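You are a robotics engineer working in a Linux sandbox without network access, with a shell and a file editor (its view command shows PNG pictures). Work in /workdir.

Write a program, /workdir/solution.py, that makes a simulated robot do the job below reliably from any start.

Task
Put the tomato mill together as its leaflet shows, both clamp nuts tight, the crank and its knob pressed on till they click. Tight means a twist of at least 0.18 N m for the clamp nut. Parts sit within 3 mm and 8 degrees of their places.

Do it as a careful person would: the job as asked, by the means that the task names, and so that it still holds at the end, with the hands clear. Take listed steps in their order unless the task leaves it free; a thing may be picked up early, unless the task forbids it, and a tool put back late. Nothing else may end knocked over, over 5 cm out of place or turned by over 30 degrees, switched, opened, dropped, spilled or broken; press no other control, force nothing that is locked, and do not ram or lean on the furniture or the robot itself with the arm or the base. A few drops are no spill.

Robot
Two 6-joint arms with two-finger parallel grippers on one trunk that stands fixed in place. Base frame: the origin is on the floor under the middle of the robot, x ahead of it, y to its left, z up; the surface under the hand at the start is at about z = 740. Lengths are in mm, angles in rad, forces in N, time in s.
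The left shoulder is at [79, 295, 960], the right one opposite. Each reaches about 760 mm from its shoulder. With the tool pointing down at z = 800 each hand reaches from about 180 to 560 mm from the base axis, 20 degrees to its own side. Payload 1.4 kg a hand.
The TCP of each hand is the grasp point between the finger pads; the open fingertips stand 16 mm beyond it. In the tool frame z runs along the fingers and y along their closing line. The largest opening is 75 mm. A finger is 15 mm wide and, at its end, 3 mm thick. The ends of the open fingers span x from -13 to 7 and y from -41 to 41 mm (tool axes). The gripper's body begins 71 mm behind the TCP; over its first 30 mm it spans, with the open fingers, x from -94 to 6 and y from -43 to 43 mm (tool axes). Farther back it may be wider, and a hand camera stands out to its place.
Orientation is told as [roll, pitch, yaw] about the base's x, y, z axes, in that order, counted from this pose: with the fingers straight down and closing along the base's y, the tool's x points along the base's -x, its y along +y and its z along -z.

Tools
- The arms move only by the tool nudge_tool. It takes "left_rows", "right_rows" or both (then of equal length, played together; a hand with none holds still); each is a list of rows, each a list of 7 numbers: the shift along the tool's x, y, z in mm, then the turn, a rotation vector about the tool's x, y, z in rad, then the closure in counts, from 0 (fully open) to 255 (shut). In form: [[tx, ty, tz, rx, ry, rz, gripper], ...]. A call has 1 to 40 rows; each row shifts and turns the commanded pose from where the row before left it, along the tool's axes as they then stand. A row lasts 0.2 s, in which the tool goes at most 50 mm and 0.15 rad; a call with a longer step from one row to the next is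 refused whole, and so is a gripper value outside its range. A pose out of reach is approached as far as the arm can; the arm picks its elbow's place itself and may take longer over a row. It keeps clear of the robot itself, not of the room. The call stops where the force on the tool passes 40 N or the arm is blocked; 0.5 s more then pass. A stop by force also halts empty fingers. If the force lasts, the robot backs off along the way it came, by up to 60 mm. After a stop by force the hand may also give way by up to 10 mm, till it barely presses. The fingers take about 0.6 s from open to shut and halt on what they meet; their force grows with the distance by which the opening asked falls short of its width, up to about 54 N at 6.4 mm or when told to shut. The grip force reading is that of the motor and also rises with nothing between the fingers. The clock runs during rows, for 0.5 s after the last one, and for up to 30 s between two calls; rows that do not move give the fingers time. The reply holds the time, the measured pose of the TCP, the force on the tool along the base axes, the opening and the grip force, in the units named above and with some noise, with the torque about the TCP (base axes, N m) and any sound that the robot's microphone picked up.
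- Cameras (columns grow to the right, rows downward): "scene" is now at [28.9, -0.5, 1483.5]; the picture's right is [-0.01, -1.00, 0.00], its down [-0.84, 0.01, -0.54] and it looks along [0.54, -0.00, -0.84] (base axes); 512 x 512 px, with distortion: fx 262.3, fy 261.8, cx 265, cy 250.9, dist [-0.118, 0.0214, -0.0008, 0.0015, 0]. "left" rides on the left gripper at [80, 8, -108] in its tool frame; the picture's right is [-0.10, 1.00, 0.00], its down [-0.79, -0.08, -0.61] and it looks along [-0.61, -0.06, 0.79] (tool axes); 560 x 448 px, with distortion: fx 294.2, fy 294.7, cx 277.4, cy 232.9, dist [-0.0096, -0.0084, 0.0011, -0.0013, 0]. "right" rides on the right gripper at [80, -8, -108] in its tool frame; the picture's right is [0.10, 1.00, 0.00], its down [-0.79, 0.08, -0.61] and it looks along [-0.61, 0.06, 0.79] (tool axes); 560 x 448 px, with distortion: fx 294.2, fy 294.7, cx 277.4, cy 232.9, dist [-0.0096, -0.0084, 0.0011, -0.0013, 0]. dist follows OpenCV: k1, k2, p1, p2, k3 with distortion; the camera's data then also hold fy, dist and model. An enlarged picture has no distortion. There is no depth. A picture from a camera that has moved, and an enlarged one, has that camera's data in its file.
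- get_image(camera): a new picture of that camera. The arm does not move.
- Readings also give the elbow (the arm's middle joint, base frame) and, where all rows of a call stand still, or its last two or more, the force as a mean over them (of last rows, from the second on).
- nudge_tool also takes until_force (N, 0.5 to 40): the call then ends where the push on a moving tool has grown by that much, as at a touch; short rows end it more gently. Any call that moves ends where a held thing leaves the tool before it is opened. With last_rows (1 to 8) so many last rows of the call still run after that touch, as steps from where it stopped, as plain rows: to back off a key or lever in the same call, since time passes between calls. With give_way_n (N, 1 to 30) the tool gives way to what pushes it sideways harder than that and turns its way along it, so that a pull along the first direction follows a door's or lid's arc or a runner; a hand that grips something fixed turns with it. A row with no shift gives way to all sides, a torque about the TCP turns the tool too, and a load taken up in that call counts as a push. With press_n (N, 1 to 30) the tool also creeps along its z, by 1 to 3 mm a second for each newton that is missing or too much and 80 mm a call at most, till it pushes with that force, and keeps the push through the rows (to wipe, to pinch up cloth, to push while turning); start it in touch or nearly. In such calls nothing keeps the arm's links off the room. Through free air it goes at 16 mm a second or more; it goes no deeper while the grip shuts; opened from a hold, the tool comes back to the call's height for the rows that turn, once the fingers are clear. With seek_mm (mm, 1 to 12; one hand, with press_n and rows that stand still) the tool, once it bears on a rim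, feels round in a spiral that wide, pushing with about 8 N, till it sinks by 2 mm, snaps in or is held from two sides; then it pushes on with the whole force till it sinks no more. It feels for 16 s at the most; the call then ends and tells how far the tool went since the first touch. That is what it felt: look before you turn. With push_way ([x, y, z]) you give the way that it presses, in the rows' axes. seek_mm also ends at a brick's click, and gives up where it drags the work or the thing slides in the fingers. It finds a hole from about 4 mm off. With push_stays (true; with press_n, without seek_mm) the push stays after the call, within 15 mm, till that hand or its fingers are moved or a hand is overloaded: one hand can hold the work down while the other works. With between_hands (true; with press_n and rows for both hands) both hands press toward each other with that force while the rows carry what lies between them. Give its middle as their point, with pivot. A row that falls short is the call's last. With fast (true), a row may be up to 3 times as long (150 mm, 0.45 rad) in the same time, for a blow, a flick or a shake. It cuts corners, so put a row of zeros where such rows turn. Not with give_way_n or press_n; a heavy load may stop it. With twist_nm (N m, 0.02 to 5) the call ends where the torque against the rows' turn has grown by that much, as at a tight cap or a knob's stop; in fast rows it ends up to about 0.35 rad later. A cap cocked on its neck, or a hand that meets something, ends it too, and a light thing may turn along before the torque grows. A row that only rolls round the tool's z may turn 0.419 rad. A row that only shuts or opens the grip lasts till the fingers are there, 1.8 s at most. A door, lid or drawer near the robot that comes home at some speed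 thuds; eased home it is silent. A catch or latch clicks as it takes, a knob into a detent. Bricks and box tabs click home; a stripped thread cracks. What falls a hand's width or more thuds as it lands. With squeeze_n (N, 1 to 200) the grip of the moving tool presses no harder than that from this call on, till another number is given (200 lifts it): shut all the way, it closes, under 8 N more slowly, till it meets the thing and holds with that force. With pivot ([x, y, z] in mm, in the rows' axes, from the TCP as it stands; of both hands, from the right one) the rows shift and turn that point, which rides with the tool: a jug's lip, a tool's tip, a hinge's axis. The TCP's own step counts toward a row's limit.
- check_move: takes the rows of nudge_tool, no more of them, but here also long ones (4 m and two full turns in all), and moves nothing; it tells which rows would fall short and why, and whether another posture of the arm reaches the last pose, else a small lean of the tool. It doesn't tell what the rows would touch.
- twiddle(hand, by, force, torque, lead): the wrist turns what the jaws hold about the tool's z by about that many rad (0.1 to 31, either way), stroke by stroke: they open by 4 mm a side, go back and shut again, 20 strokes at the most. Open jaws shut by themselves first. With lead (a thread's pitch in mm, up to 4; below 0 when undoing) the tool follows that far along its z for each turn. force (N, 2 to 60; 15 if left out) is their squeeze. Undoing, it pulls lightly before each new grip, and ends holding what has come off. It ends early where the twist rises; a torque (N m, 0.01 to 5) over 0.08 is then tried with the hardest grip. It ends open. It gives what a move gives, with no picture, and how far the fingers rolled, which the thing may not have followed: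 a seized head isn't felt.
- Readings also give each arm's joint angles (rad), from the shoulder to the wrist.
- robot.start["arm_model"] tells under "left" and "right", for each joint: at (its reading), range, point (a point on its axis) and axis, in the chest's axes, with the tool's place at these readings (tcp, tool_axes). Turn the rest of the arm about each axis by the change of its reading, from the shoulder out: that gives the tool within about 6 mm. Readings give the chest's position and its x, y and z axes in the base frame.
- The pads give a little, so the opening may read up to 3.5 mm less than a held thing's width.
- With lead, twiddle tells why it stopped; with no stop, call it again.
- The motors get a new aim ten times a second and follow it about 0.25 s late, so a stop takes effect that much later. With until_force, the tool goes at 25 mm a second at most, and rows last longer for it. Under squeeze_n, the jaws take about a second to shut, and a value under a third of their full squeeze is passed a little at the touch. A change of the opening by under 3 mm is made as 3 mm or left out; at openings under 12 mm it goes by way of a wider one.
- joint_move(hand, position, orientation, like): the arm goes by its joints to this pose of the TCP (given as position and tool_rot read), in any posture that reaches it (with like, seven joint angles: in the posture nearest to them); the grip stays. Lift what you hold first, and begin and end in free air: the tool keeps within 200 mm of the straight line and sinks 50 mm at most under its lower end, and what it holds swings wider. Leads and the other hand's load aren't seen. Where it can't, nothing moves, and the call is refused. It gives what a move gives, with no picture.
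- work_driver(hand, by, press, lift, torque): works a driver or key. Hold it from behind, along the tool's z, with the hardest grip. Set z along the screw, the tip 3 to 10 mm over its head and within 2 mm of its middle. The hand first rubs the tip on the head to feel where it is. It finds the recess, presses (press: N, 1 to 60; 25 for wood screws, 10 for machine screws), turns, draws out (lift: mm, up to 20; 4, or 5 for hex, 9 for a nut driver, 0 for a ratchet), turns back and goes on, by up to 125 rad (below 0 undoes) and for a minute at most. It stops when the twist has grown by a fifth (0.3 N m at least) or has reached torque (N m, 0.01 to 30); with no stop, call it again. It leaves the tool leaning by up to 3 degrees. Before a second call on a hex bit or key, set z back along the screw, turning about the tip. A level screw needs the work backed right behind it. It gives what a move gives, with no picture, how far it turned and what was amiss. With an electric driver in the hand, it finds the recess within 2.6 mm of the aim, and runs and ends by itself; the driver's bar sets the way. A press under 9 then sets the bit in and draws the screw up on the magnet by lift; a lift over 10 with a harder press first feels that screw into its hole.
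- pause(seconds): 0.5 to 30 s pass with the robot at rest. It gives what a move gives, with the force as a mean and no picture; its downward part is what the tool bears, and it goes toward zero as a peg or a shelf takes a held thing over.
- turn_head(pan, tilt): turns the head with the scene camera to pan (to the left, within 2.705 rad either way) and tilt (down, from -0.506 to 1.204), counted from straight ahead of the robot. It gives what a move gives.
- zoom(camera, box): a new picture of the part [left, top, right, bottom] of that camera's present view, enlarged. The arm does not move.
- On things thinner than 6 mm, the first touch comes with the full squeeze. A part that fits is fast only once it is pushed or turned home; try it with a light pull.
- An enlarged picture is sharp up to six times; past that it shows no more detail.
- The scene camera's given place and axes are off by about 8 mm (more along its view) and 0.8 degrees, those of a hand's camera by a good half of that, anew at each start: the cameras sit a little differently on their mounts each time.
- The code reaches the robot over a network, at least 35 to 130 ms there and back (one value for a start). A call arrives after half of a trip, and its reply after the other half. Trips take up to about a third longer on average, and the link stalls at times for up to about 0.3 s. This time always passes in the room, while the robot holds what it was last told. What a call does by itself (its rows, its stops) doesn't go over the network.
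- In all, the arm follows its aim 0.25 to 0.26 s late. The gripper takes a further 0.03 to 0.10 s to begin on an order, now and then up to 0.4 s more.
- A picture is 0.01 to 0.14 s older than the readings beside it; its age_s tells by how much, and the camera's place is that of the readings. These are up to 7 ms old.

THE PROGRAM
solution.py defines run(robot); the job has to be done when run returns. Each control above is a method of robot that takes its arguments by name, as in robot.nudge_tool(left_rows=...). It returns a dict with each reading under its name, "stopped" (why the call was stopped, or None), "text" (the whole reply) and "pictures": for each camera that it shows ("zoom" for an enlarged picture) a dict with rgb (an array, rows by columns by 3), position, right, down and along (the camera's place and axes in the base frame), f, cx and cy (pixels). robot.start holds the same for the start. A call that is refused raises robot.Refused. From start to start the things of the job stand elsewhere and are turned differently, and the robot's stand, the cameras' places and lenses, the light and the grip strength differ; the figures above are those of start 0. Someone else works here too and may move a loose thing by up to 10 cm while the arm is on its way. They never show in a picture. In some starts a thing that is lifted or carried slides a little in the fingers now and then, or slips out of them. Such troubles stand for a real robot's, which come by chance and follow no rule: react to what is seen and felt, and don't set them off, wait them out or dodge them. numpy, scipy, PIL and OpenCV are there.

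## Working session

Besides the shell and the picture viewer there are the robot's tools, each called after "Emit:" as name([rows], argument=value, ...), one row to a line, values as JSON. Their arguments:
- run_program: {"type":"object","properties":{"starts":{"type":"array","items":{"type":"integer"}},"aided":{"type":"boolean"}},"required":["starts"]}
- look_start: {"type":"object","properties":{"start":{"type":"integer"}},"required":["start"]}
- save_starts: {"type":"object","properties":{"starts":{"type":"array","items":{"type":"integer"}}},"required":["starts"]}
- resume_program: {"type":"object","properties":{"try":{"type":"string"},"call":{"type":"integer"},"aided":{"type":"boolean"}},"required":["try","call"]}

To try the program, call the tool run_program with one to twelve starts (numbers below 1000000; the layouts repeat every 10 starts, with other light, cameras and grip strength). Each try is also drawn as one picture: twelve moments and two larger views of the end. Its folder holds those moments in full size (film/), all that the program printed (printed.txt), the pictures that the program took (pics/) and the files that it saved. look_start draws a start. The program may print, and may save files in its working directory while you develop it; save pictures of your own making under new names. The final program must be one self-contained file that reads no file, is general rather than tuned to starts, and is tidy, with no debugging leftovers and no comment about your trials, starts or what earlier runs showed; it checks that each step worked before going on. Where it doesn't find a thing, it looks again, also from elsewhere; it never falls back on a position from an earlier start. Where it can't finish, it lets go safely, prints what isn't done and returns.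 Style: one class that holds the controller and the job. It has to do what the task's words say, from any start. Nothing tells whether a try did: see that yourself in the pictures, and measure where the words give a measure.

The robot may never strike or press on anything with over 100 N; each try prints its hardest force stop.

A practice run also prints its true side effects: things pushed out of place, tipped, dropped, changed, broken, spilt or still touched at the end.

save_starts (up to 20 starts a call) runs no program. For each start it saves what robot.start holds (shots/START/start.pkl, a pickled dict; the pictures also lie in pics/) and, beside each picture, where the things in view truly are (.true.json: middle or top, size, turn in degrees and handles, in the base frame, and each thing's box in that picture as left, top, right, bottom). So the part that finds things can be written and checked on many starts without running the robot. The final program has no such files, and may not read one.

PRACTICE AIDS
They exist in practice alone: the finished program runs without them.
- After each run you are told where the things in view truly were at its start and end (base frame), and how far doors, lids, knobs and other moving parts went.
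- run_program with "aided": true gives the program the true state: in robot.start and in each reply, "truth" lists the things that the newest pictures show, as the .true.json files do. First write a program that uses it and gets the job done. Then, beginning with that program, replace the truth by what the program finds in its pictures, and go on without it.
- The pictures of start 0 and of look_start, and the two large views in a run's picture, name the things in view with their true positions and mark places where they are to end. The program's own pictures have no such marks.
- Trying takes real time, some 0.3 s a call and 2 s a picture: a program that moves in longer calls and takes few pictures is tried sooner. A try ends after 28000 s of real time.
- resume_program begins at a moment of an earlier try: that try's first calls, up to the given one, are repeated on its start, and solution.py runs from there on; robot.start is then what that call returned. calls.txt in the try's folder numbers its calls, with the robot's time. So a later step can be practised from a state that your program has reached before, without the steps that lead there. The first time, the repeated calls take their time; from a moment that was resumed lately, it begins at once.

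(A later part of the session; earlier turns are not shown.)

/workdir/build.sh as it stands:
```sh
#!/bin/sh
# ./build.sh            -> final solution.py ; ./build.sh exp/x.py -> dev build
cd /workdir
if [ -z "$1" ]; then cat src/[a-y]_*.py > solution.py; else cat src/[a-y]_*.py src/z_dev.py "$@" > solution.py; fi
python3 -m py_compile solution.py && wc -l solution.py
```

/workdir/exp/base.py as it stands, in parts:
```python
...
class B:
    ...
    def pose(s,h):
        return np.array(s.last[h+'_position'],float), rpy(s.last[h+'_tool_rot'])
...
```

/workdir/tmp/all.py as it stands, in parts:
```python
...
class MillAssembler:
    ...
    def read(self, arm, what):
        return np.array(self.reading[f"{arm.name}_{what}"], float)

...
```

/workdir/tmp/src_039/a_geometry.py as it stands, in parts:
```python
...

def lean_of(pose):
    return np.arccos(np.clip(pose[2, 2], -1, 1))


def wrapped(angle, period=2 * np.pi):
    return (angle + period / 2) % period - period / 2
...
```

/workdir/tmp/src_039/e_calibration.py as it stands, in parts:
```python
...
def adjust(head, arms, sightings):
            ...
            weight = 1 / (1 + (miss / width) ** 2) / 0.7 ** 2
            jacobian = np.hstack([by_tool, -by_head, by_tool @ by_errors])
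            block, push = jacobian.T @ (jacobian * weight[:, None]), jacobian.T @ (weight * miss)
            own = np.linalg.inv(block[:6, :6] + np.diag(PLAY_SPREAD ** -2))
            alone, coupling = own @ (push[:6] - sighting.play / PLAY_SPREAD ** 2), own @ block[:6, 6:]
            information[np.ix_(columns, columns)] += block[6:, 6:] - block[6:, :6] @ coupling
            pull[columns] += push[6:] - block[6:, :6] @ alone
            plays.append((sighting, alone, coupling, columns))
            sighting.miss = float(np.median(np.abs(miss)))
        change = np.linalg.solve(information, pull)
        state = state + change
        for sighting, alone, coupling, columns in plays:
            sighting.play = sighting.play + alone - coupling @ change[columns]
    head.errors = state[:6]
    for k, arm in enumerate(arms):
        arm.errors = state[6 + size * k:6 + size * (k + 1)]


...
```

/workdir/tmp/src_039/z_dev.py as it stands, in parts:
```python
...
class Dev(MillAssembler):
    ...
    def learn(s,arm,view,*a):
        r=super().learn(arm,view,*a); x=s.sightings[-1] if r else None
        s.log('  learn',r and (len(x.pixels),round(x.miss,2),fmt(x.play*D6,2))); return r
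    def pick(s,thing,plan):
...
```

```bash
cd /workdir && grep -n "lean_of" src/* exp/*.py tools/*.py | cut -c1-140; python3 - <<'EOF'
def sub(p,old,new):
    s=open(p).read(); assert s.count(old)==1,(p,old); open(p,'w').write(s.replace(old,new))
sub('src/a_geometry.py','''def lean_of(pose):
    return np.arccos(np.clip(pose[2, 2], -1, 1))


''','')
sub('src/e_calibration.py','''            sighting.miss = float(np.median(np.abs(miss)))
''','')
sub('src/z_dev.py','round(x.miss,2),','')
s=open('src/z_dev.py').read()
open('src/z_dev.py','w').write('''
def lean_of(pose):
    return np.arccos(np.clip(pose[2, 2], -1, 1))
'''+s)
EOF
cat src/z_dev.py | cut -c1-200; cat exp/over.py exp/cont.py; ./build.sh
```

```text
src/a_geometry.py:70:def lean_of(pose):
src/z_dev.py:18:def ps(T): return 'None' if T is None else fmt(T[:3,3])+' y%.1f l%.1f'%(yaw_of(T)/DEG,lean_of(T)/DEG)
src/z_dev.py:63:            t=things[0]; s.log('FOUND',t.name,fmt(area,0),ps(t.pose),'lie %.0f'%(lean_of(t.part.form.lie)/DEG),sorted(Dev.fo
src/z_dev.py:97:    if r: Dev.found.append((round(float(max(s for s,_ in r)),2),round(lean_of(part.form.lie)/DEG+height-TABLE)))
exp/topple.py:29:            if flip and n in ('bush','nut 1') and t.part.righted is not None: tip(t,pusher(form,lean_of(t.part.form.lie)/DE
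tools/fake.py:13:def desc(t,p): return '%s %s t%d (%d,%d)>(%d,%d) c%d'%(t.name,p.arm.name[0],round(180-lean_of(p.pick)/DEG),*t.pose[:2,3],*p
tools/fake.py:19:        a,g,t=m.plan_pull(goal); o.append('PULL %s t%d %d/%d'%(a.name[0],round(180-lean_of(g)/DEG),len(t),len(m.bowl_track(
tools/fake.py:26:        o.append('%s:%s%d c%d'%(t.name,p.arm.name[0],round(180-lean_of(p.pick)/DEG),p.cost)); t.pose=p.goal
tools/fake2.py:5:    def carry(t,p): o.append('%s %s%d (%d,%d)>(%d,%d) c%d'%(t.name,p.arm.name[0],round(180-lean_of(p.pick)/DEG),*t.pose[:2,
tools/fake2.py:7:        a,g,t=m.plan_pull(goal); o.append('PULL %s%d %d/%d'%(a.name[0],round(180-lean_of(g)/DEG),len(t),len(m.bowl_track(go
tools/fake2.py:8:    def pick(t,p): o.append('%s:%s%d c%d'%(t.name,p.arm.name[0],round(180-lean_of(p.pick)/DEG),p.cost)); t.pose=p.goal; t.o

def lean_of(pose):
    return np.arccos(np.clip(pose[2, 2], -1, 1))

import pickle, time, sys
np.set_printoptions(precision=2, suppress=True, linewidth=220)
class Recorder:
    def __init__(s, robot):
        s.r=robot; s.start=robot.start; s.Refused=robot.Refused; s.f=open('rec.pkl','wb'); s.n=0; s.put('start',{},robot.start)
    def put(s,name,kw,rep):
        rep=dict(rep); rep['pictures']={k:dict(v,rgb=cv2.imencode('.png',np.asarray(v['rgb']),[cv2.IMWRITE_PNG_COMPRESSION,1])[1]) for k,v in rep.get('pictures',{}).items()}
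        pickle.dump((name,kw,rep),s.f); s.f.flush()
    def __getattr__(s,name):
        def call(**kw):
            rep=getattr(s.r,name)(**kw); s.n+=1; s.put(name,kw,rep); s.last=rep; return rep
        return call
class NoFn(pickle.Pickler):
    def reducer_override(s,o): return (int,()) if getattr(o,'__name__','')=='<lambda>' else NotImplemented
D6=np.array([1,1,1,57.3,57.3,57.3])
def fmt(v,p=1): return '['+' '.join('%.*f'%(p,x) for x in np.ravel(v))+']'
def ps(T): return 'None' if T is None else fmt(T[:3,3])+' y%.1f l%.1f'%(yaw_of(T)/DEG,lean_of(T)/DEG)
_print=print
def print(*a,**k):
    if 'file' not in k and sys.exc_info()[0] not in (None,RuntimeError): import traceback; Dev.me.log('EXC',traceback.format_exc())
    if 'file' not in k: Dev.me.log('TROUBLE' if 'Trouble' in a[0] else 'SAYS',*a); a=[str(x)[:60] for x in a]
    if 'file' in k or 'Trouble' not in a[0]: _print(*a,**k)
class Dev(MillAssembler):
    def __init__(s,robot):
        s.attach(robot); super().__init__(s.robot)
    def attach(s,robot):
        s.robot=Recorder(robot); Dev.lf=open('log.txt','w'); Dev.ff=open('fits.pkl','wb'); Dev.me=s; Dev.t0=time.time()
    def log(s,*a):
        print('%d t%.0f r%.0f'%(s.robot.n,s.reading['time_s'],time.time()-Dev.t0),*a,file=Dev.lf,flush=True)
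    def dump(s,tag):
        for v in [s.head.first_view,s.head.lens]+[getattr(a,'lens',None) for a in s.arms]:
            if v is not None: v.cache={}
        P=[t.part for t in s.things.values()]
        for t in s.things.values(): t.part=[p is t.part for p in [KINDS[t.kind]]+LIES.get(t.kind,[])+[t.part]].index(True)
        v=s.head.first_view; keep=v.rgb; v.rgb=keep.astype(np.float16)
        f=open(f'state_{tag}.pkl','wb'); NoFn(f).dump({k:v for k,v in vars(s).items() if k not in('robot',)}); f.close(); s.log('STATE',tag,'call',s.robot.n); v.rgb=keep
        for t,p in zip(s.things.values(),P): t.part=p
    @classmethod
    def load(c,robot,run,tag):
        s=c.__new__(c); s.attach(robot); vars(s).update(pickle.load(open(f'/workdir/runs/{run}/state_{tag}.pkl','rb')))
        for t in s.things.values(): t.part=([KINDS[t.kind]]+LIES.get(t.kind,[]))[t.part or 0]; vars(t).setdefault('doubtful',vars(t).get('dropped',False)); vars(t).setdefault('catches',0)
        vars(s).setdefault('rest',None if len(vars(s).get('blocks',[]))<9 else upright((*s.blocks[4,:2],TABLE),np.arctan2(*(s.blocks[8]-s.blocks[0])[1::-1]))); s.head.first_view.rgb=s.head.first_view.
    def truth(s,*names):
        T=s.robot.get_image(camera='scene').get('truth',[])
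        s.log('TRUTH',*['%s %s y%d t%d z%s;'%(t['name'].split()[-1],fmt(t['centre'][:2],0),t['yaw'],t['tilt'],fmt(t['foot_top_z'],0)) for t in T if t['name'].split()[-1] in (names or KINDS)])
    def state(s,arm,tag=''):
        T=s.tool(arm); A=s.tool(arm,arm.aim); r=s.reading
        extra={k:v for k,v in r.items() if not k.startswith(('left','right','chest','head')) and k not in('text','time_s','pictures','truth','arm_model') and v}
        s.log(' ',tag,arm.name[0],ps(T@pose_of(axes=FINGERS_DOWN)),'lag',fmt(step_between(T,A)*D6),'F',fmt(s.read(arm,'ft_force')),'M',fmt(s.read(arm,'moment'),2),'Fm',fmt(r.get(arm.name+'_mean force'
    def send(s,arm,postures,**o):
        try: return super().send(arm,postures,**o)
        finally: s.state(arm,'mv%d'%len(postures))
    def set_fingers(s,arm,w,**o):
        super().set_fingers(arm,w,**o); s.state(arm,'grip')
    def look(s,arm,box=None):
        v=super().look(arm,box); v.call=s.robot.n; return v
    def survey(s,*a,**k):
        super().survey(*a,**k); s.log('SURVEY',*[f'{t.name} {ps(t.pose)};' for t in s.things.values()],'fresh',*[fmt(p[:2],0) for p in s.head.fresh])
    def identify(s,view,area,things,however=False):
        Dev.mute=True; super().identify(view,area,things,however); Dev.mute=False
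        if however:
            t=things[0]; s.log('FOUND',t.name,fmt(area,0),ps(t.pose),'lie %.0f'%(lean_of(t.part.form.lie)/DEG),sorted(Dev.found,reverse=True)[:5])
            if t.pose is not None: refine(view,t.part.form,t.pose,[.01]*3+[0]*3)
        Dev.found.clear()
    mute=False; found=[]
    def learn(s,arm,view,*a):
        r=super().learn(arm,view,*a); x=s.sightings[-1] if r else None
        s.log('  learn',r and (len(x.pixels),fmt(x.play*D6,2))); return r
    def pick(s,thing,plan):
        s.log('PICK',thing.name,plan.arm.name,ps(thing.pose),'tool',ps(plan.pick@pose_of(axes=FINGERS_DOWN)),'goal',ps(plan.goal),'cost %.1f'%plan.cost); return super().pick(thing,plan)
    def take_aim(s,arm):
        b=s.bowl.pose; super().take_aim(arm); s.log('  AIM change',fmt((s.bowl.pose-b)[:2,3],2),'height %.1f'%s.height(arm))
    def miss(s,arm):
        t=arm.held; return 'miss '+fmt(step_between(s.tool(arm)@t.hold,s.bowl.pose@t.seat)*D6)
    def sink(s,arm):
        super().sink(arm); s.log('  SUNK',arm.held.name,'height %.1f'%s.height(arm),s.miss(arm))
    def stir(s,arm):
        n=s.robot.n; r=super().stir(arm); s.log('  STIR',s.robot.n-n-1,r,'height %.1f'%s.height(arm)); return r
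    def inspect(s,arm,t):
        super().inspect(arm,t)
        s.log('IN BOWL',t.name,ps(t.in_bowl),'seat',ps(t.seat),'turned %.1f'%t.turned)
    def head_view(s,p):
        v=super().head_view(p); v.call=s.robot.n; v.tool=None; return v
    def pull_bowl(s,g):
        s.log('PULL from',ps(s.bowl.pose)); super().pull_bowl(g); s.log('PULL to',ps(s.bowl.pose))
    def recover(s):
        s.truth(); s.dump('rec%d'%s.robot.n); super().recover()
    def fit(s,t):
        if t.done: return
        super().fit(t); s.truth('bowl',t.kind); s.dump(t.name.replace(' ',''))
    def check_hold(s,arm,view,*a,**k):
        h=arm.held.hold; r=super().check_hold(arm,view,*a,**k); s.log('  hold change',fmt(step_between(h,arm.held.hold)*D6,2)); return r
_find=find
def find(view,name,part,area,height=TABLE):
    r=list(_find(view,name,part,area,height))
    if r: Dev.found.append((round(float(max(s for s,_ in r)),2),round(lean_of(part.form.lie)/DEG+height-TABLE)))
    return r
_refine=refine
def refine(view,form,pose,spread,covers=(),slack=1.0):
    r=_refine(view,form,pose,spread,covers,slack)
    name=next((k for k,p in KINDS.items() if p.form is form),None) or sys._getframe(2).f_code.co_name
    if not Dev.mute and hasattr(view,'call') and sys._getframe(1).f_code.co_name!='true_mount':
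        px=project(view,outline(form,r.pose,view.pose[:3,3],covers)[0])
        pickle.dump(dict(call=view.call,name=name,px=px,pose=r.pose,cam=view.pose,share=r.share,by=sys._getframe(1).f_code.co_name,tool=view.tool,things={t.name:t.pose for t in Dev.me.things.values()}
        Dev.me.log('  fit',name,ps(r.pose),'share %.2f n%d'%(r.share,r.count))
    return r
import traceback
ATTEMPTS=3
class Over(Dev):
    todo={'disc':1,'paddle':1,'bar':1,'crank':1}
    armed=False
    def set_in(s,arm):
        t=arm.held
        if Over.todo.get(t.kind): Over.todo[t.kind]-=1; Over.armed=True
        super().set_in(arm)
    def send(s,arm,postures,**o):
        if not (Over.armed and arm.held): return super().send(arm,postures,**o)
        Over.armed=False; k=int(Over.rng.integers(2,8)); real=s.robot.nudge_tool; key=arm.name+'_rows'; w=arm.held.part.width
        def cut(**kw):
            rows=kw[key]
            for r in rows[-k:]: r[6]=int(255*(1-(w+6)/75))
            return real(**{key:rows})
        s.robot.nudge_tool=cut
        try: super().send(arm,postures,**o)
        finally: del s.robot.nudge_tool
        s.log('DROP',k); s.set_fingers(arm,0); raise RuntimeError('the held thing left the tool')
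    def fit(s,t):
        if t.kind in('nut','knob') or not any(Over.todo.values()) and t.origin is None: t.done=True
        super().fit(t)
def run(robot):
    m=Over(robot); Over.rng=np.random.default_rng(int(robot.start['left_position'][0]*10))
    if Over.rng.random()<0.55: Over.todo.update(disc=0,paddle=0)
    try: m.assemble()
    except Exception: m.log(traceback.format_exc()); print('EXC',traceback.format_exc()[-90:])
    m.truth(); m.dump('end')
import traceback
def cont(robot,run,tag,cls=Dev):
    m=cls.load(robot,run,tag)
    try:
        m.recover(); m.survey(); cls.get_ready=lambda s:None; m.assemble()
    except Exception: m.log(traceback.format_exc()); print('EXC',traceback.format_exc()[-150:])
    m.truth(); m.dump('end')
1938 solution.py
```

```bash
cd /workdir && cat >> tools/dv.py <<'EOF'
def lean_of(pose):
    return np.arccos(np.clip(pose[2, 2], -1, 1))
EOF
cp solution.py tmp/final_041.py; cp -r src tmp/src_041; tail -5 solution.py
```

```text
        print(f"Not fitted: {', '.join(undone)}." if undone else "The tomato mill is assembled.")


def run(robot):
    MillAssembler(robot).assemble()
```

Emit:
run_program(starts=[200,201,202,203,204,205,206,207,208,209])

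```text
start 200: the program ran to its end; ended at 944 s after 579 calls; force stops 0; side effects: none; picture: runs/041_start200/film.png
truly, at the start (base frame, mm): tomato mill bowl middle [571.0, 99.0, 805.0], turned -87.0 degrees; sieve disc middle [446.0, -146.0, 751.0], turned 96.0 degrees; mill paddle middle [654.0, -129.0, 789.0], turned 101.0 degrees; bridge bar middle [514.0, -254.0, 754.0], turned 5.0 degrees; bearing bush middle [421.0, -44.0, 748.0], turned 143.0 degrees; clamp nut middle [367.0, 111.0, 747.0], turned -132.0 degrees; clamp nut middle [289.0, 160.0, 747.0], turned -60.0 degrees; mill crank middle [288.0, 251.0, 753.0], turned -73.0 degrees; crank knob middle [387.0, 245.0, 760.0], turned -6.0 degrees; wooden rest middle [514.0, -254.0, 746.0], turned 5.0 degrees; mozzarella slice middle [457.0, 378.0, 754.0], turned -90.0 degrees; sausage slice middle [523.0, 378.0, 754.0], turned -53.0 degrees; mozzarella slice middle [460.0, 442.0, 754.0], turned 90.0 degrees
truly, at the end (base frame, mm): tomato mill bowl middle [443.0, 11.0, 805.0], turned -178.0 degrees; sieve disc middle [393.0, 10.0, 794.0], turned 109.0 degrees; mill paddle middle [394.0, 10.0, 834.0], turned -178.0 degrees; bridge bar middle [392.0, 11.0, 855.0], turned 92.0 degrees; bearing bush middle [393.0, 10.0, 858.0], turned -139.0 degrees; clamp nut middle [390.0, 107.0, 865.0], turned 31.0 degrees; clamp nut middle [395.0, -87.0, 865.0], turned -173.0 degrees; mill crank middle [366.0, 9.0, 883.0], turned -178.0 degrees; crank knob middle [338.0, 9.0, 896.0], turned -44.0 degrees; mozzarella slice middle [460.0, 442.0, 754.0], turned 90.0 degrees; mozzarella slice middle [457.0, 378.0, 754.0], turned -90.0 degrees; tomato half middle [526.0, 442.0,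 756.0], turned 127.0 degrees; sausage slice middle [523.0, 378.0, 754.0], turned -53.0 degrees; prep board middle [557.0, 410.0, 744.0], turned -90.0 degrees; wooden rest middle [514.0, -254.0, 746.0], turned 5.0 degrees; tomato half middle [592.0, 442.0, 756.0], turned 164.0 degrees
The tomato mill is assembled.

start 201: the program ran to its end; ended at 949 s after 619 calls; force stops 0; side effects: none; picture: runs/041_start201/film.png
truly, at the start (base frame, mm): tomato mill bowl middle [565.0, -22.0, 805.0], turned -88.0 degrees; sieve disc middle [353.0, -139.0, 751.0], turned 116.0 degrees; mill paddle middle [538.0, -247.0, 789.0], turned 84.0 degrees; bridge bar middle [568.0, -344.0, 754.0], turned 7.0 degrees; bearing bush middle [405.0, -15.0, 748.0], turned -21.0 degrees; clamp nut middle [655.0, 172.0, 747.0], turned 141.0 degrees; clamp nut middle [446.0, 154.0, 747.0], turned -166.0 degrees; mill crank middle [354.0, 222.0, 753.0], turned 169.0 degrees; crank knob middle [359.0, 104.0, 760.0], turned 58.0 degrees; mozzarella slice middle [457.0, 278.0, 754.0], turned -90.0 degrees; mozzarella slice middle [460.0, 342.0, 754.0], turned 90.0 degrees; sausage slice middle [523.0, 278.0, 754.0], turned -53.0 degrees; tomato half middle [526.0, 342.0, 756.0], turned 127.0 degrees; prep board middle [557.0, 310.0, 744.0], turned -90.0 degrees; sausage slice middle [589.0, 278.0, 754.0], turned -16.0 degrees; tomato half middle [592.0, 342.0, 756.0], turned 164.0 degrees
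truly, at the end (base frame, mm): tomato mill bowl middle [447.0, 4.0, 805.0], turned -179.0 degrees; sieve disc middle [397.0, 3.0, 794.0], turned 167.0 degrees; mill paddle middle [397.0, 3.0, 834.0], turned -180.0 degrees; bridge bar middle [397.0, 3.0, 855.0], turned 91.0 degrees; bearing bush middle [396.0, 3.0, 858.0], turned -129.0 degrees; clamp nut middle [398.0, -93.0, 865.0], turned -35.0 degrees; clamp nut middle [395.0, 101.0, 865.0], turned 31.0 degrees; mill crank middle [369.0, 2.0, 883.0], turned -179.0 degrees; crank knob middle [341.0, 1.0, 896.0], turned 38.0 degrees; mozzarella slice middle [460.0, 342.0, 754.0], turned 90.0 degrees; mozzarella slice middle [457.0, 278.0, 754.0], turned -90.0 degrees; tomato half middle [526.0, 342.0, 756.0], turned 127.0 degrees; sausage slice middle [523.0, 278.0, 754.0], turned -53.0 degrees; pizza base middle [557.0, 565.0, 761.0], turned -90.0 degrees; round board middle [557.0, 565.0, 746.0], turned 90.0 degrees; wooden rest middle [568.0, -344.0, 746.0], turned 7.0 degrees
The tomato mill is assembled.

start 202: the program ran to its end; ended at 974 s after 632 calls; force stops 0; side effects: none; picture: runs/041_start202/film.png
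truly, at the start (base frame, mm): tomato mill bowl middle [588.0, -84.0, 805.0], turned -86.0 degrees; sieve disc middle [398.0, -288.0, 751.0], turned 98.0 degrees; mill paddle middle [599.0, -290.0, 789.0], turned -1.0 degrees; bridge bar middle [541.0, -385.0, 754.0], turned -1.0 degrees; bearing bush middle [378.0, -44.0, 748.0], turned 45.0 degrees; clamp nut middle [309.0, -75.0, 747.0], turned 28.0 degrees; clamp nut middle [475.0, 127.0, 747.0], turned 161.0 degrees; mill crank middle [618.0, 132.0, 753.0], turned -30.0 degrees; crank knob middle [374.0, 198.0, 760.0], turned 27.0 degrees; mozzarella slice middle [460.0, 292.0, 754.0], turned 90.0 degrees; mozzarella slice middle [457.0, 228.0, 754.0], turned -90.0 degrees; tomato half middle [526.0, 292.0, 756.0], turned 127.0 degrees; sausage slice middle [523.0, 228.0, 754.0], turned -53.0 degrees; prep board middle [557.0, 260.0, 744.0], turned -90.0 degrees; tomato half middle [592.0, 292.0, 756.0], turned 164.0 degrees; sausage slice middle [589.0, 228.0, 754.0], turned -16.0 degrees
truly, at the end (base frame, mm): tomato mill bowl middle [450.0, -3.0, 805.0], turned 179.0 degrees; sieve disc middle [400.0, -1.0, 794.0], turned 139.0 degrees; mill paddle middle [399.0, -2.0, 834.0], turned -1.0 degrees; bridge bar middle [399.0, -1.0, 855.0], turned 89.0 degrees; bearing bush middle [399.0, -1.0, 858.0], turned 55.0 degrees; clamp nut middle [398.0, -99.0, 865.0], turned -139.0 degrees; clamp nut middle [402.0, 95.0, 865.0], turned -4.0 degrees; mill crank middle [372.0, -1.0, 883.0], turned 178.0 degrees; crank knob middle [343.0, 1.0, 896.0], turned -3.0 degrees; mozzarella slice middle [460.0, 292.0, 754.0], turned 90.0 degrees; mozzarella slice middle [457.0, 228.0, 754.0], turned -90.0 degrees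; pizza base middle [557.0, 515.0, 761.0], turned -90.0 degrees; tomato half middle [526.0, 292.0, 756.0], turned 127.0 degrees; round board middle [557.0, 515.0, 746.0], turned 90.0 degrees; wooden rest middle [541.0, -385.0, 746.0], turned -1.0 degrees; sausage slice middle [523.0, 228.0, 754.0], turned -53.0 degrees
Trouble: the left hand was stopped in row 6 (left hand): the held thing left the tool; the commanded pose is now the measured one.
Trouble: the left hand was stopped in row 6 (left hand): the held thing left the tool; the commanded pose is now the measured one.
The tomato mill is assembled.

start 203: the program ran to its end; ended at 955 s after 624 calls; force stops 0; side effects: none; picture: runs/041_start203/film.png
truly, at the start (base frame, mm): tomato mill bowl middle [582.0, 24.0, 805.0], turned -90.0 degrees; sieve disc middle [356.0, -114.0, 751.0], turned -100.0 degrees; mill paddle middle [651.0, -195.0, 789.0], turned 110.0 degrees; bridge bar middle [456.0, -231.0, 754.0], turned -6.0 degrees; bearing bush middle [392.0, 41.0, 748.0], turned 104.0 degrees; clamp nut middle [420.0, -17.0, 747.0], turned 80.0 degrees; clamp nut middle [503.0, 220.0, 747.0], turned -34.0 degrees; mill crank middle [579.0, 225.0, 753.0], turned -80.0 degrees; crank knob middle [410.0, 213.0, 760.0], turned 64.0 degrees; wooden rest middle [456.0, -231.0, 746.0], turned -6.0 degrees; mozzarella slice middle [507.0, 328.0, 754.0], turned -90.0 degrees; mozzarella slice middle [510.0, 392.0, 754.0], turned 90.0 degrees
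truly, at the end (base frame, mm): tomato mill bowl middle [448.0, 18.0, 805.0], turned 180.0 degrees; sieve disc middle [398.0, 19.0, 794.0], turned -90.0 degrees; mill paddle middle [398.0, 18.0, 834.0], turned -179.0 degrees; bridge bar middle [397.0, 17.0, 855.0], turned 90.0 degrees; bearing bush middle [397.0, 18.0, 858.0], turned -180.0 degrees; clamp nut middle [397.0, -79.0, 865.0], turned 30.0 degrees; clamp nut middle [397.0, 115.0, 865.0], turned 148.0 degrees; mill crank middle [371.0, 19.0, 883.0], turned 180.0 degrees; crank knob middle [342.0, 19.0, 896.0], turned 33.0 degrees; mozzarella slice middle [510.0, 392.0, 754.0], turned 90.0 degrees; mozzarella slice middle [507.0, 328.0, 754.0], turned -90.0 degrees; wooden rest middle [456.0, -231.0, 746.0], turned -6.0 degrees; tomato half middle [576.0, 392.0, 756.0], turned 127.0 degrees; sausage slice middle [573.0, 328.0, 754.0], turned -53.0 degrees; prep board middle [607.0, 360.0, 744.0], turned -90.0 degrees
The tomato mill is assembled.

start 204: the program ran to its end; ended at 854 s after 547 calls; force stops 0; side effects: none; picture: runs/041_start204/film.png
truly, at the start (base frame, mm): tomato mill bowl middle [513.0, 34.0, 805.0], turned -88.0 degrees; sieve disc middle [336.0, -206.0, 751.0], turned 138.0 degrees; mill paddle middle [559.0, -204.0, 789.0], turned 93.0 degrees; bridge bar middle [625.0, -310.0, 754.0], turned 11.0 degrees; bearing bush middle [362.0, 132.0, 748.0], turned 27.0 degrees; clamp nut middle [261.0, 101.0, 747.0], turned 179.0 degrees; clamp nut middle [329.0, -12.0, 747.0], turned 25.0 degrees; mill crank middle [530.0, 234.0, 753.0], turned 95.0 degrees; crank knob middle [425.0, 242.0, 760.0], turned 149.0 degrees; mozzarella slice middle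 [457.0, 328.0, 754.0], turned -90.0 degrees; mozzarella slice middle [460.0, 392.0, 754.0], turned 90.0 degrees; sausage slice middle [523.0, 328.0, 754.0], turned -53.0 degrees; tomato half middle [526.0, 392.0, 756.0], turned 127.0 degrees; prep board middle [557.0, 360.0, 744.0], turned -90.0 degrees; sausage slice middle [589.0, 328.0, 754.0], turned -16.0 degrees
truly, at the end (base frame, mm): tomato mill bowl middle [440.0, -2.0, 805.0], turned 178.0 degrees; sieve disc middle [389.0, 0.0, 794.0], turned 156.0 degrees; mill paddle middle [390.0, 1.0, 834.0], turned 179.0 degrees; bridge bar middle [389.0, 0.0, 855.0], turned 88.0 degrees; bearing bush middle [389.0, 1.0, 858.0], turned 17.0 degrees; clamp nut middle [386.0, -97.0, 865.0], turned -20.0 degrees; clamp nut middle [393.0, 97.0, 865.0], turned -73.0 degrees; mill crank middle [362.0, 1.0, 883.0], turned 179.0 degrees; crank knob middle [334.0, 2.0, 896.0], turned 106.0 degrees; mozzarella slice middle [460.0, 392.0, 754.0], turned 90.0 degrees; mozzarella slice middle [457.0, 328.0, 754.0], turned -90.0 degrees; tomato half middle [526.0, 392.0, 756.0], turned 127.0 degrees; sausage slice middle [523.0, 328.0, 754.0], turned -53.0 degrees; prep board middle [557.0, 360.0, 744.0], turned -90.0 degrees; tomato half middle [592.0, 392.0, 756.0], turned 164.0 degrees; pizza base middle [557.0, 615.0, 761.0], turned -90.0 degrees
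The tomato mill is assembled.

start 205: the program ran to its end; ended at 995 s after 637 calls; force stops 0; side effects: none; picture: runs/041_start205/film.png
truly, at the start (base frame, mm): tomato mill bowl middle [582.0, 74.0, 805.0], turned -90.0 degrees; sieve disc middle [497.0, -145.0, 751.0], turned -3.0 degrees; mill paddle middle [642.0, -142.0, 789.0], turned 105.0 degrees; bridge bar middle [528.0, -260.0, 754.0], turned 12.0 degrees; bearing bush middle [326.0, 221.0, 748.0], turned 157.0 degrees; clamp nut middle [426.0, -23.0, 747.0], turned -63.0 degrees; clamp nut middle [554.0, 261.0, 747.0], turned 21.0 degrees; mill crank middle [321.0, 142.0, 753.0], turned 41.0 degrees; crank knob middle [435.0, 239.0, 760.0], turned 33.0 degrees; wooden rest middle [528.0, -260.0, 746.0], turned 12.0 degrees; mozzarella slice middle [507.0, 378.0, 754.0], turned -90.0 degrees; mozzarella slice middle [510.0, 442.0, 754.0], turned 90.0 degrees; sausage slice middle [573.0, 378.0, 754.0], turned -53.0 degrees
truly, at the end (base frame, mm): tomato mill bowl middle [452.0, 11.0, 805.0], turned -179.0 degrees; sieve disc middle [401.0, 11.0, 794.0], turned 22.0 degrees; mill paddle middle [402.0, 12.0, 834.0], turned -178.0 degrees; bridge bar middle [401.0, 11.0, 855.0], turned 91.0 degrees; bearing bush middle [401.0, 12.0, 858.0], turned 145.0 degrees; clamp nut middle [402.0, -86.0, 865.0], turned 157.0 degrees; clamp nut middle [400.0, 107.0, 865.0], turned -90.0 degrees; mill crank middle [374.0, 11.0, 883.0], turned -178.0 degrees; crank knob middle [346.0, 10.0, 896.0], turned 81.0 degrees; mozzarella slice middle [510.0, 442.0, 754.0], turned 90.0 degrees; mozzarella slice middle [507.0, 378.0, 754.0], turned -90.0 degrees; tomato half middle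 [576.0, 442.0, 756.0], turned 127.0 degrees; sausage slice middle [573.0, 378.0, 754.0], turned -53.0 degrees; wooden rest middle [528.0, -260.0, 746.0], turned 12.0 degrees; prep board middle [607.0, 410.0, 744.0], turned -90.0 degrees
Trouble: the right hand was stopped in row 6 (right hand): the held thing left the tool; the commanded pose is now the measured one.
Trouble: the left hand was stopped in row 6 (left hand): the held thing left the tool; the commanded pose is now the measured one.
Trouble: the left hand can't reach [356. 333. 829.].
The tomato mill is assembled.

start 206: the program ran to its end; ended at 939 s after 616 calls; force stops 0; side effects: none; picture: runs/041_start206/film.png
truly, at the start (base frame, mm): tomato mill bowl middle [561.0, -27.0, 805.0], turned -91.0 degrees; sieve disc middle [321.0, -267.0, 751.0], turned 54.0 degrees; mill paddle middle [579.0, -245.0, 789.0], turned -15.0 degrees; bridge bar middle [554.0, -357.0, 754.0], turned 7.0 degrees; bearing bush middle [374.0, -96.0, 748.0], turned 47.0 degrees; clamp nut middle [433.0, 182.0, 747.0], turned -14.0 degrees; clamp nut middle [331.0, 168.0, 747.0], turned 14.0 degrees; mill crank middle [549.0, 189.0, 753.0], turned 138.0 degrees; crank knob middle [361.0, 38.0, 760.0], turned -49.0 degrees; mozzarella slice middle [457.0, 278.0, 754.0], turned -90.0 degrees; mozzarella slice middle [460.0, 342.0, 754.0], turned 90.0 degrees; sausage slice middle [523.0, 278.0, 754.0], turned -53.0 degrees; wooden rest middle [554.0, -357.0, 746.0], turned 7.0 degrees
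truly, at the end (base frame, mm): tomato mill bowl middle [445.0, 17.0, 805.0], turned -179.0 degrees; sieve disc middle [394.0, 16.0, 794.0], turned 74.0 degrees; mill paddle middle [393.0, 17.0, 834.0], turned 0.0 degrees; bridge bar middle [394.0, 16.0, 855.0], turned 91.0 degrees; bearing bush middle [394.0, 16.0, 858.0], turned -105.0 degrees; clamp nut middle [395.0, -81.0, 865.0], turned -146.0 degrees; clamp nut middle [393.0, 113.0, 865.0], turned 137.0 degrees; mill crank middle [366.0, 16.0, 883.0], turned -179.0 degrees; crank knob middle [337.0, 15.0, 896.0], turned -59.0 degrees; mozzarella slice middle [460.0, 342.0, 754.0], turned 90.0 degrees; mozzarella slice middle [457.0, 278.0, 754.0], turned -90.0 degrees; tomato half middle [526.0, 342.0, 756.0], turned 127.0 degrees; wooden rest middle [554.0, -357.0, 746.0], turned 7.0 degrees; sausage slice middle [523.0, 278.0, 754.0], turned -53.0 degrees; pizza base middle [557.0, 565.0, 761.0], turned -90.0 degrees; round board middle [557.0, 565.0, 746.0], turned 90.0 degrees
Trouble: the bush isn't where it was.
The tomato mill is assembled.

start 207: the program ran to its end; ended at 950 s after 602 calls; force stops 0; side effects: none; picture: runs/041_start207/film.png
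truly, at the start (base frame, mm): tomato mill bowl middle [532.0, 74.0, 805.0], turned -90.0 degrees; sieve disc middle [460.0, -149.0, 751.0], turned 1.0 degrees; mill paddle middle [594.0, -140.0, 789.0], turned 94.0 degrees; bridge bar middle [503.0, -265.0, 754.0], turned -6.0 degrees; bearing bush middle [330.0, 104.0, 748.0], turned -74.0 degrees; clamp nut middle [645.0, 276.0, 747.0], turned -99.0 degrees; clamp nut middle [575.0, 254.0, 747.0], turned 171.0 degrees; mill crank middle [464.0, 294.0, 753.0], turned -28.0 degrees; crank knob middle [375.0, 231.0, 760.0], turned 8.0 degrees; wooden rest middle [503.0, -265.0, 746.0], turned -6.0 degrees; mozzarella slice middle [457.0, 378.0, 754.0], turned -90.0 degrees; mozzarella slice middle [460.0, 442.0, 754.0], turned 90.0 degrees; tomato half middle [526.0, 442.0, 756.0], turned 127.0 degrees
truly, at the end (base frame, mm): tomato mill bowl middle [456.0, -6.0, 805.0], turned 179.0 degrees; sieve disc middle [405.0, -4.0, 794.0], turned 6.0 degrees; mill paddle middle [406.0, -5.0, 834.0], turned 176.0 degrees; bridge bar middle [406.0, -5.0, 855.0], turned 89.0 degrees; bearing bush middle [405.0, -4.0, 858.0], turned -73.0 degrees; clamp nut middle [403.0, -101.0, 865.0], turned 87.0 degrees; clamp nut middle [408.0, 93.0, 865.0], turned -14.0 degrees; mill crank middle [378.0, -3.0, 883.0], turned 177.0 degrees; crank knob middle [350.0, -2.0, 896.0], turned -32.0 degrees; mozzarella slice middle [460.0, 442.0, 754.0], turned 90.0 degrees; mozzarella slice middle [457.0, 378.0, 754.0], turned -90.0 degrees; tomato half middle [526.0, 442.0, 756.0], turned 127.0 degrees; sausage slice middle [523.0, 378.0, 754.0], turned -53.0 degrees; prep board middle [557.0, 410.0, 744.0], turned -90.0 degrees;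 wooden rest middle [503.0, -265.0, 746.0], turned -6.0 degrees; tomato half middle [592.0, 442.0, 756.0], turned 164.0 degrees
Trouble: the right hand was stopped in row 9 (right hand): the held thing left the tool; the commanded pose is now the measured one.
Trouble: the paddle doesn't sit in the fingers as it should.
The tomato mill is assembled.

start 208: the program ran to its end; ended at 931 s after 593 calls; force stops 0; side effects: none; picture: runs/041_start208/film.png
truly, at the start (base frame, mm): tomato mill bowl middle [546.0, 24.0, 805.0], turned -98.0 degrees; sieve disc middle [305.0, -207.0, 751.0], turned 6.0 degrees; mill paddle middle [651.0, -219.0, 789.0], turned -1.0 degrees; bridge bar middle [500.0, -315.0, 754.0], turned -10.0 degrees; bearing bush middle [367.0, 46.0, 748.0], turned 6.0 degrees; clamp nut middle [349.0, 98.0, 747.0], turned 57.0 degrees; clamp nut middle [382.0, -113.0, 747.0], turned -53.0 degrees; mill crank middle [603.0, 228.0, 753.0], turned -39.0 degrees; crank knob middle [269.0, 97.0, 760.0], turned -65.0 degrees; mozzarella slice middle [457.0, 328.0, 754.0], turned -90.0 degrees; wooden rest middle [500.0, -315.0, 746.0], turned -10.0 degrees; sausage slice middle [523.0, 328.0, 754.0], turned -53.0 degrees; mozzarella slice middle [460.0, 392.0, 754.0], turned 90.0 degrees
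truly, at the end (base frame, mm): tomato mill bowl middle [450.0, 5.0, 805.0], turned 179.0 degrees; sieve disc middle [400.0, 7.0, 794.0], turned 5.0 degrees; mill paddle middle [399.0, 6.0, 834.0], turned -3.0 degrees; bridge bar middle [399.0, 5.0, 855.0], turned 89.0 degrees; bearing bush middle [399.0, 6.0, 858.0], turned 74.0 degrees; clamp nut middle [401.0, 103.0, 865.0], turned -90.0 degrees; clamp nut middle [398.0, -91.0, 865.0], turned -142.0 degrees; mill crank middle [372.0, 7.0, 883.0], turned 178.0 degrees; crank knob middle [343.0, 8.0, 896.0], turned -95.0 degrees; mozzarella slice middle [460.0, 392.0, 754.0], turned 90.0 degrees; mozzarella slice middle [457.0, 328.0, 754.0], turned -90.0 degrees; tomato half middle [526.0, 392.0, 756.0], turned 127.0 degrees; sausage slice middle [523.0, 328.0, 754.0], turned -53.0 degrees; wooden rest middle [500.0, -315.0, 746.0], turned -10.0 degrees; prep board middle [557.0, 360.0, 744.0], turned -90.0 degrees; tomato half middle [592.0, 392.0, 756.0], turned 164.0 degrees
Trouble: the bush isn't where it was.
The tomato mill is assembled.

start 209: the program ran to its end; ended at 1054 s after 691 calls; force stops 0; side effects: none; picture: runs/041_start209/film.png
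truly, at the start (base frame, mm): tomato mill bowl middle [532.0, 24.0, 805.0], turned -90.0 degrees; sieve disc middle [343.0, -8.0, 751.0], turned -178.0 degrees; mill paddle middle [525.0, -206.0, 789.0], turned -8.0 degrees; bridge bar middle [496.0, -324.0, 754.0], turned -3.0 degrees; bearing bush middle [388.0, 170.0, 748.0], turned -128.0 degrees; clamp nut middle [624.0, 254.0, 747.0], turned 15.0 degrees; clamp nut middle [339.0, 222.0, 747.0], turned -80.0 degrees; mill crank middle [463.0, 213.0, 753.0], turned -29.0 degrees; crank knob middle [622.0, -160.0, 760.0], turned -121.0 degrees; mozzarella slice middle [460.0, 392.0, 754.0], turned 90.0 degrees; mozzarella slice middle [457.0, 328.0, 754.0], turned -90.0 degrees; tomato half middle [526.0, 392.0, 756.0], turned 127.0 degrees; sausage slice middle [523.0, 328.0, 754.0], turned -53.0 degrees; prep board middle [557.0, 360.0, 744.0], turned -90.0 degrees; wooden rest middle [496.0, -324.0, 746.0], turned -3.0 degrees; pizza base middle [557.0, 615.0, 761.0], turned -90.0 degrees
truly, at the end (base frame, mm): tomato mill bowl middle [437.0, 17.0, 805.0], turned -178.0 degrees; sieve disc middle [386.0, 14.0, 794.0], turned 144.0 degrees; mill paddle middle [386.0, 14.0, 834.0], turned 1.0 degrees; bridge bar middle [387.0, 13.0, 855.0], turned 93.0 degrees; bearing bush middle [386.0, 14.0, 858.0], turned 72.0 degrees; clamp nut middle [391.0, -82.0, 865.0], turned 177.0 degrees; clamp nut middle [382.0, 111.0, 865.0], turned 115.0 degrees; mill crank middle [359.0, 13.0, 883.0], turned -178.0 degrees; crank knob middle [330.0, 12.0, 896.0], turned -79.0 degrees; mozzarella slice middle [460.0, 392.0, 754.0], turned 90.0 degrees; mozzarella slice middle [457.0, 328.0, 754.0], turned -90.0 degrees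; wooden rest middle [496.0, -324.0, 746.0], turned -3.0 degrees; tomato half middle [526.0, 392.0, 756.0], turned 127.0 degrees; sausage slice middle [523.0, 328.0, 754.0], turned -53.0 degrees; prep board middle [557.0, 360.0, 744.0], turned -90.0 degrees; tomato half middle [592.0, 392.0, 756.0], turned 164.0 degrees
Trouble: the bowl isn't where it was.
The tomato mill is assembled.
```

```bash
cd /workdir; ls runs/041_start207 runs/041_start207/film; cat runs/041_start207/printed.txt; head -5 runs/041_start207/calls.txt | cut -c1-300
```

```text
runs/041_start207:
calls.txt
film
film.png
pics
printed.txt
solution.py

runs/041_start207/film:
00_0s.png
01_37s.png
02_82s.png
03_123s.png
04_168s.png
05_235s.png
06_307s.png
07_424s.png
08_530s.png
09_654s.png
10_899s.png
11_950s.png
Trouble: the right hand was stopped in row 9 (right hand): the held thing left the tool; the commanded pose is now the measured one.
Trouble: the paddle doesn't sit in the fingers as it should.
The tomato mill is assembled.
1 1.2 s turn_head
2 1.2 s get_image
3 4.2 s nudge_tool
4 6.8 s nudge_tool
5 6.9 s zoom
```

View /workdir/runs/041_start207/film.png

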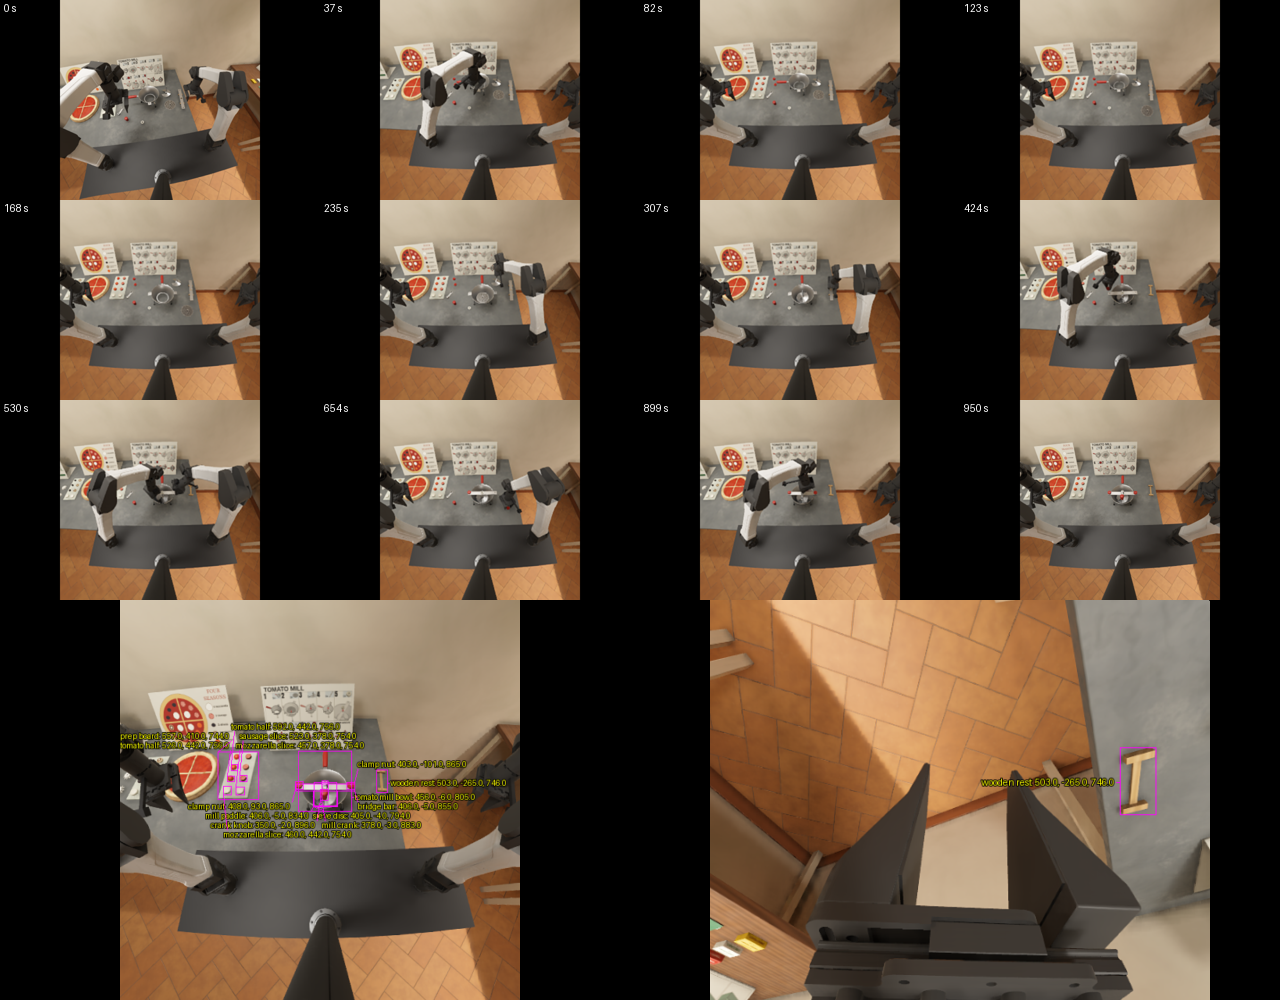

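```bash
cd /workdir && cat exp/full.py exp/quick.py; cat tools/t tools/l tools/slips; ./build.sh exp/full.py
```

```text
def run(robot):
    import traceback
    m=Dev(robot)
    try: m.assemble()
    except Exception: m.log(traceback.format_exc()); print('EXC',traceback.format_exc()[-150:])
    m.truth(); m.dump('end')
class Quick(Dev):
    def screw_down(s,arm,nut):
        nut.turned=max(nut.turned,0.1); s.twist(arm,-1.0,0.14); nut.seat=raised(nut.seat,6)
def run(robot):
    import traceback
    m=Quick(robot)
    try: m.assemble()
    except Exception: m.log(traceback.format_exc()); print('EXC',traceback.format_exc()[-90:])
    m.truth(); m.dump('end')
#!/usr/bin/env python3
# tools/t RUN : very compact summary
import sys,glob,re
for d in sorted(glob.glob(f'/workdir/runs/{sys.argv[1]}*')):
    o=[]
    for l in open(d+'/log.txt'):
        w=l.split()
        if len(w)<4: continue
        if w[3]=='PICK': o.append('| %s %s%s'%(w[0],w[4],re.search(r' (l)eft| (r)ight',l).group(0)[1].upper()))
        elif w[3]=='SUNK': o.append('%.0f'%float(re.search(r'height (\S+)',l).group(1)))
        elif w[3]=='STIR': o.append('s'+w[4]+('+' if w[5]=='True' else '-'))
        elif w[3]=='PULL' and w[4]=='from': o.append('| %s PULL'%w[0])
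        elif w[3]=='IN': o.append('ok'+(' %s'%w[-1] if float(w[-1])>1 else ''))
        elif w[3]=='TROUBLE': o.append('!!%s %s!!'%(w[0],'SLIP' if 'left the tool' in l else ' '.join(w[5:])[:50]))
        elif 'torque grew' in l: o.append('T')
        elif "'heard'" in l and 'left the tool' not in l: o.append(re.search(r"'heard': '([^']*)",l).group(1))
        elif w[3]=='STATE' and w[4]=='end': o.append('END %s %s'%(w[1],w[2]))
    print(d.split('/')[-1],' '.join(o))
#!/bin/sh
# tools/l run [from to] 
awk -v a=${2:-0} -v b=${3:-99999} '{ if ($1+0==$1) n=$1; if (n>=a && n<=b) print }' /workdir/runs/$1*/log.txt | sed 's/ M \[[^]]*\]//; s/ r[0-9]* / /; s/\(lag \[[^ ]* [^ ]* [^ ]*\) [^]]*\]/\1]/; s/   */ /g' | cut -c1-${W:-170}
#!/usr/bin/env python3
import glob,re
for f in sorted(glob.glob('/workdir/runs/*/log.txt')):
    L=open(f).readlines(); pick=None
    for i,l in enumerate(L):
        w=l.split()
        if len(w)>4 and w[3]=='PICK': pick=w[4]
        if len(w)>4 and w[3]=='grip': tg=w[1]
        if 'left the tool' in l and w[3].startswith('mv'): print(f.split('/')[-2],pick,'grip',tg,'slip',w[1],w[3],re.search(r'row \d+',l).group(0),' '.join(w[5:8]))
2054 solution.py
```

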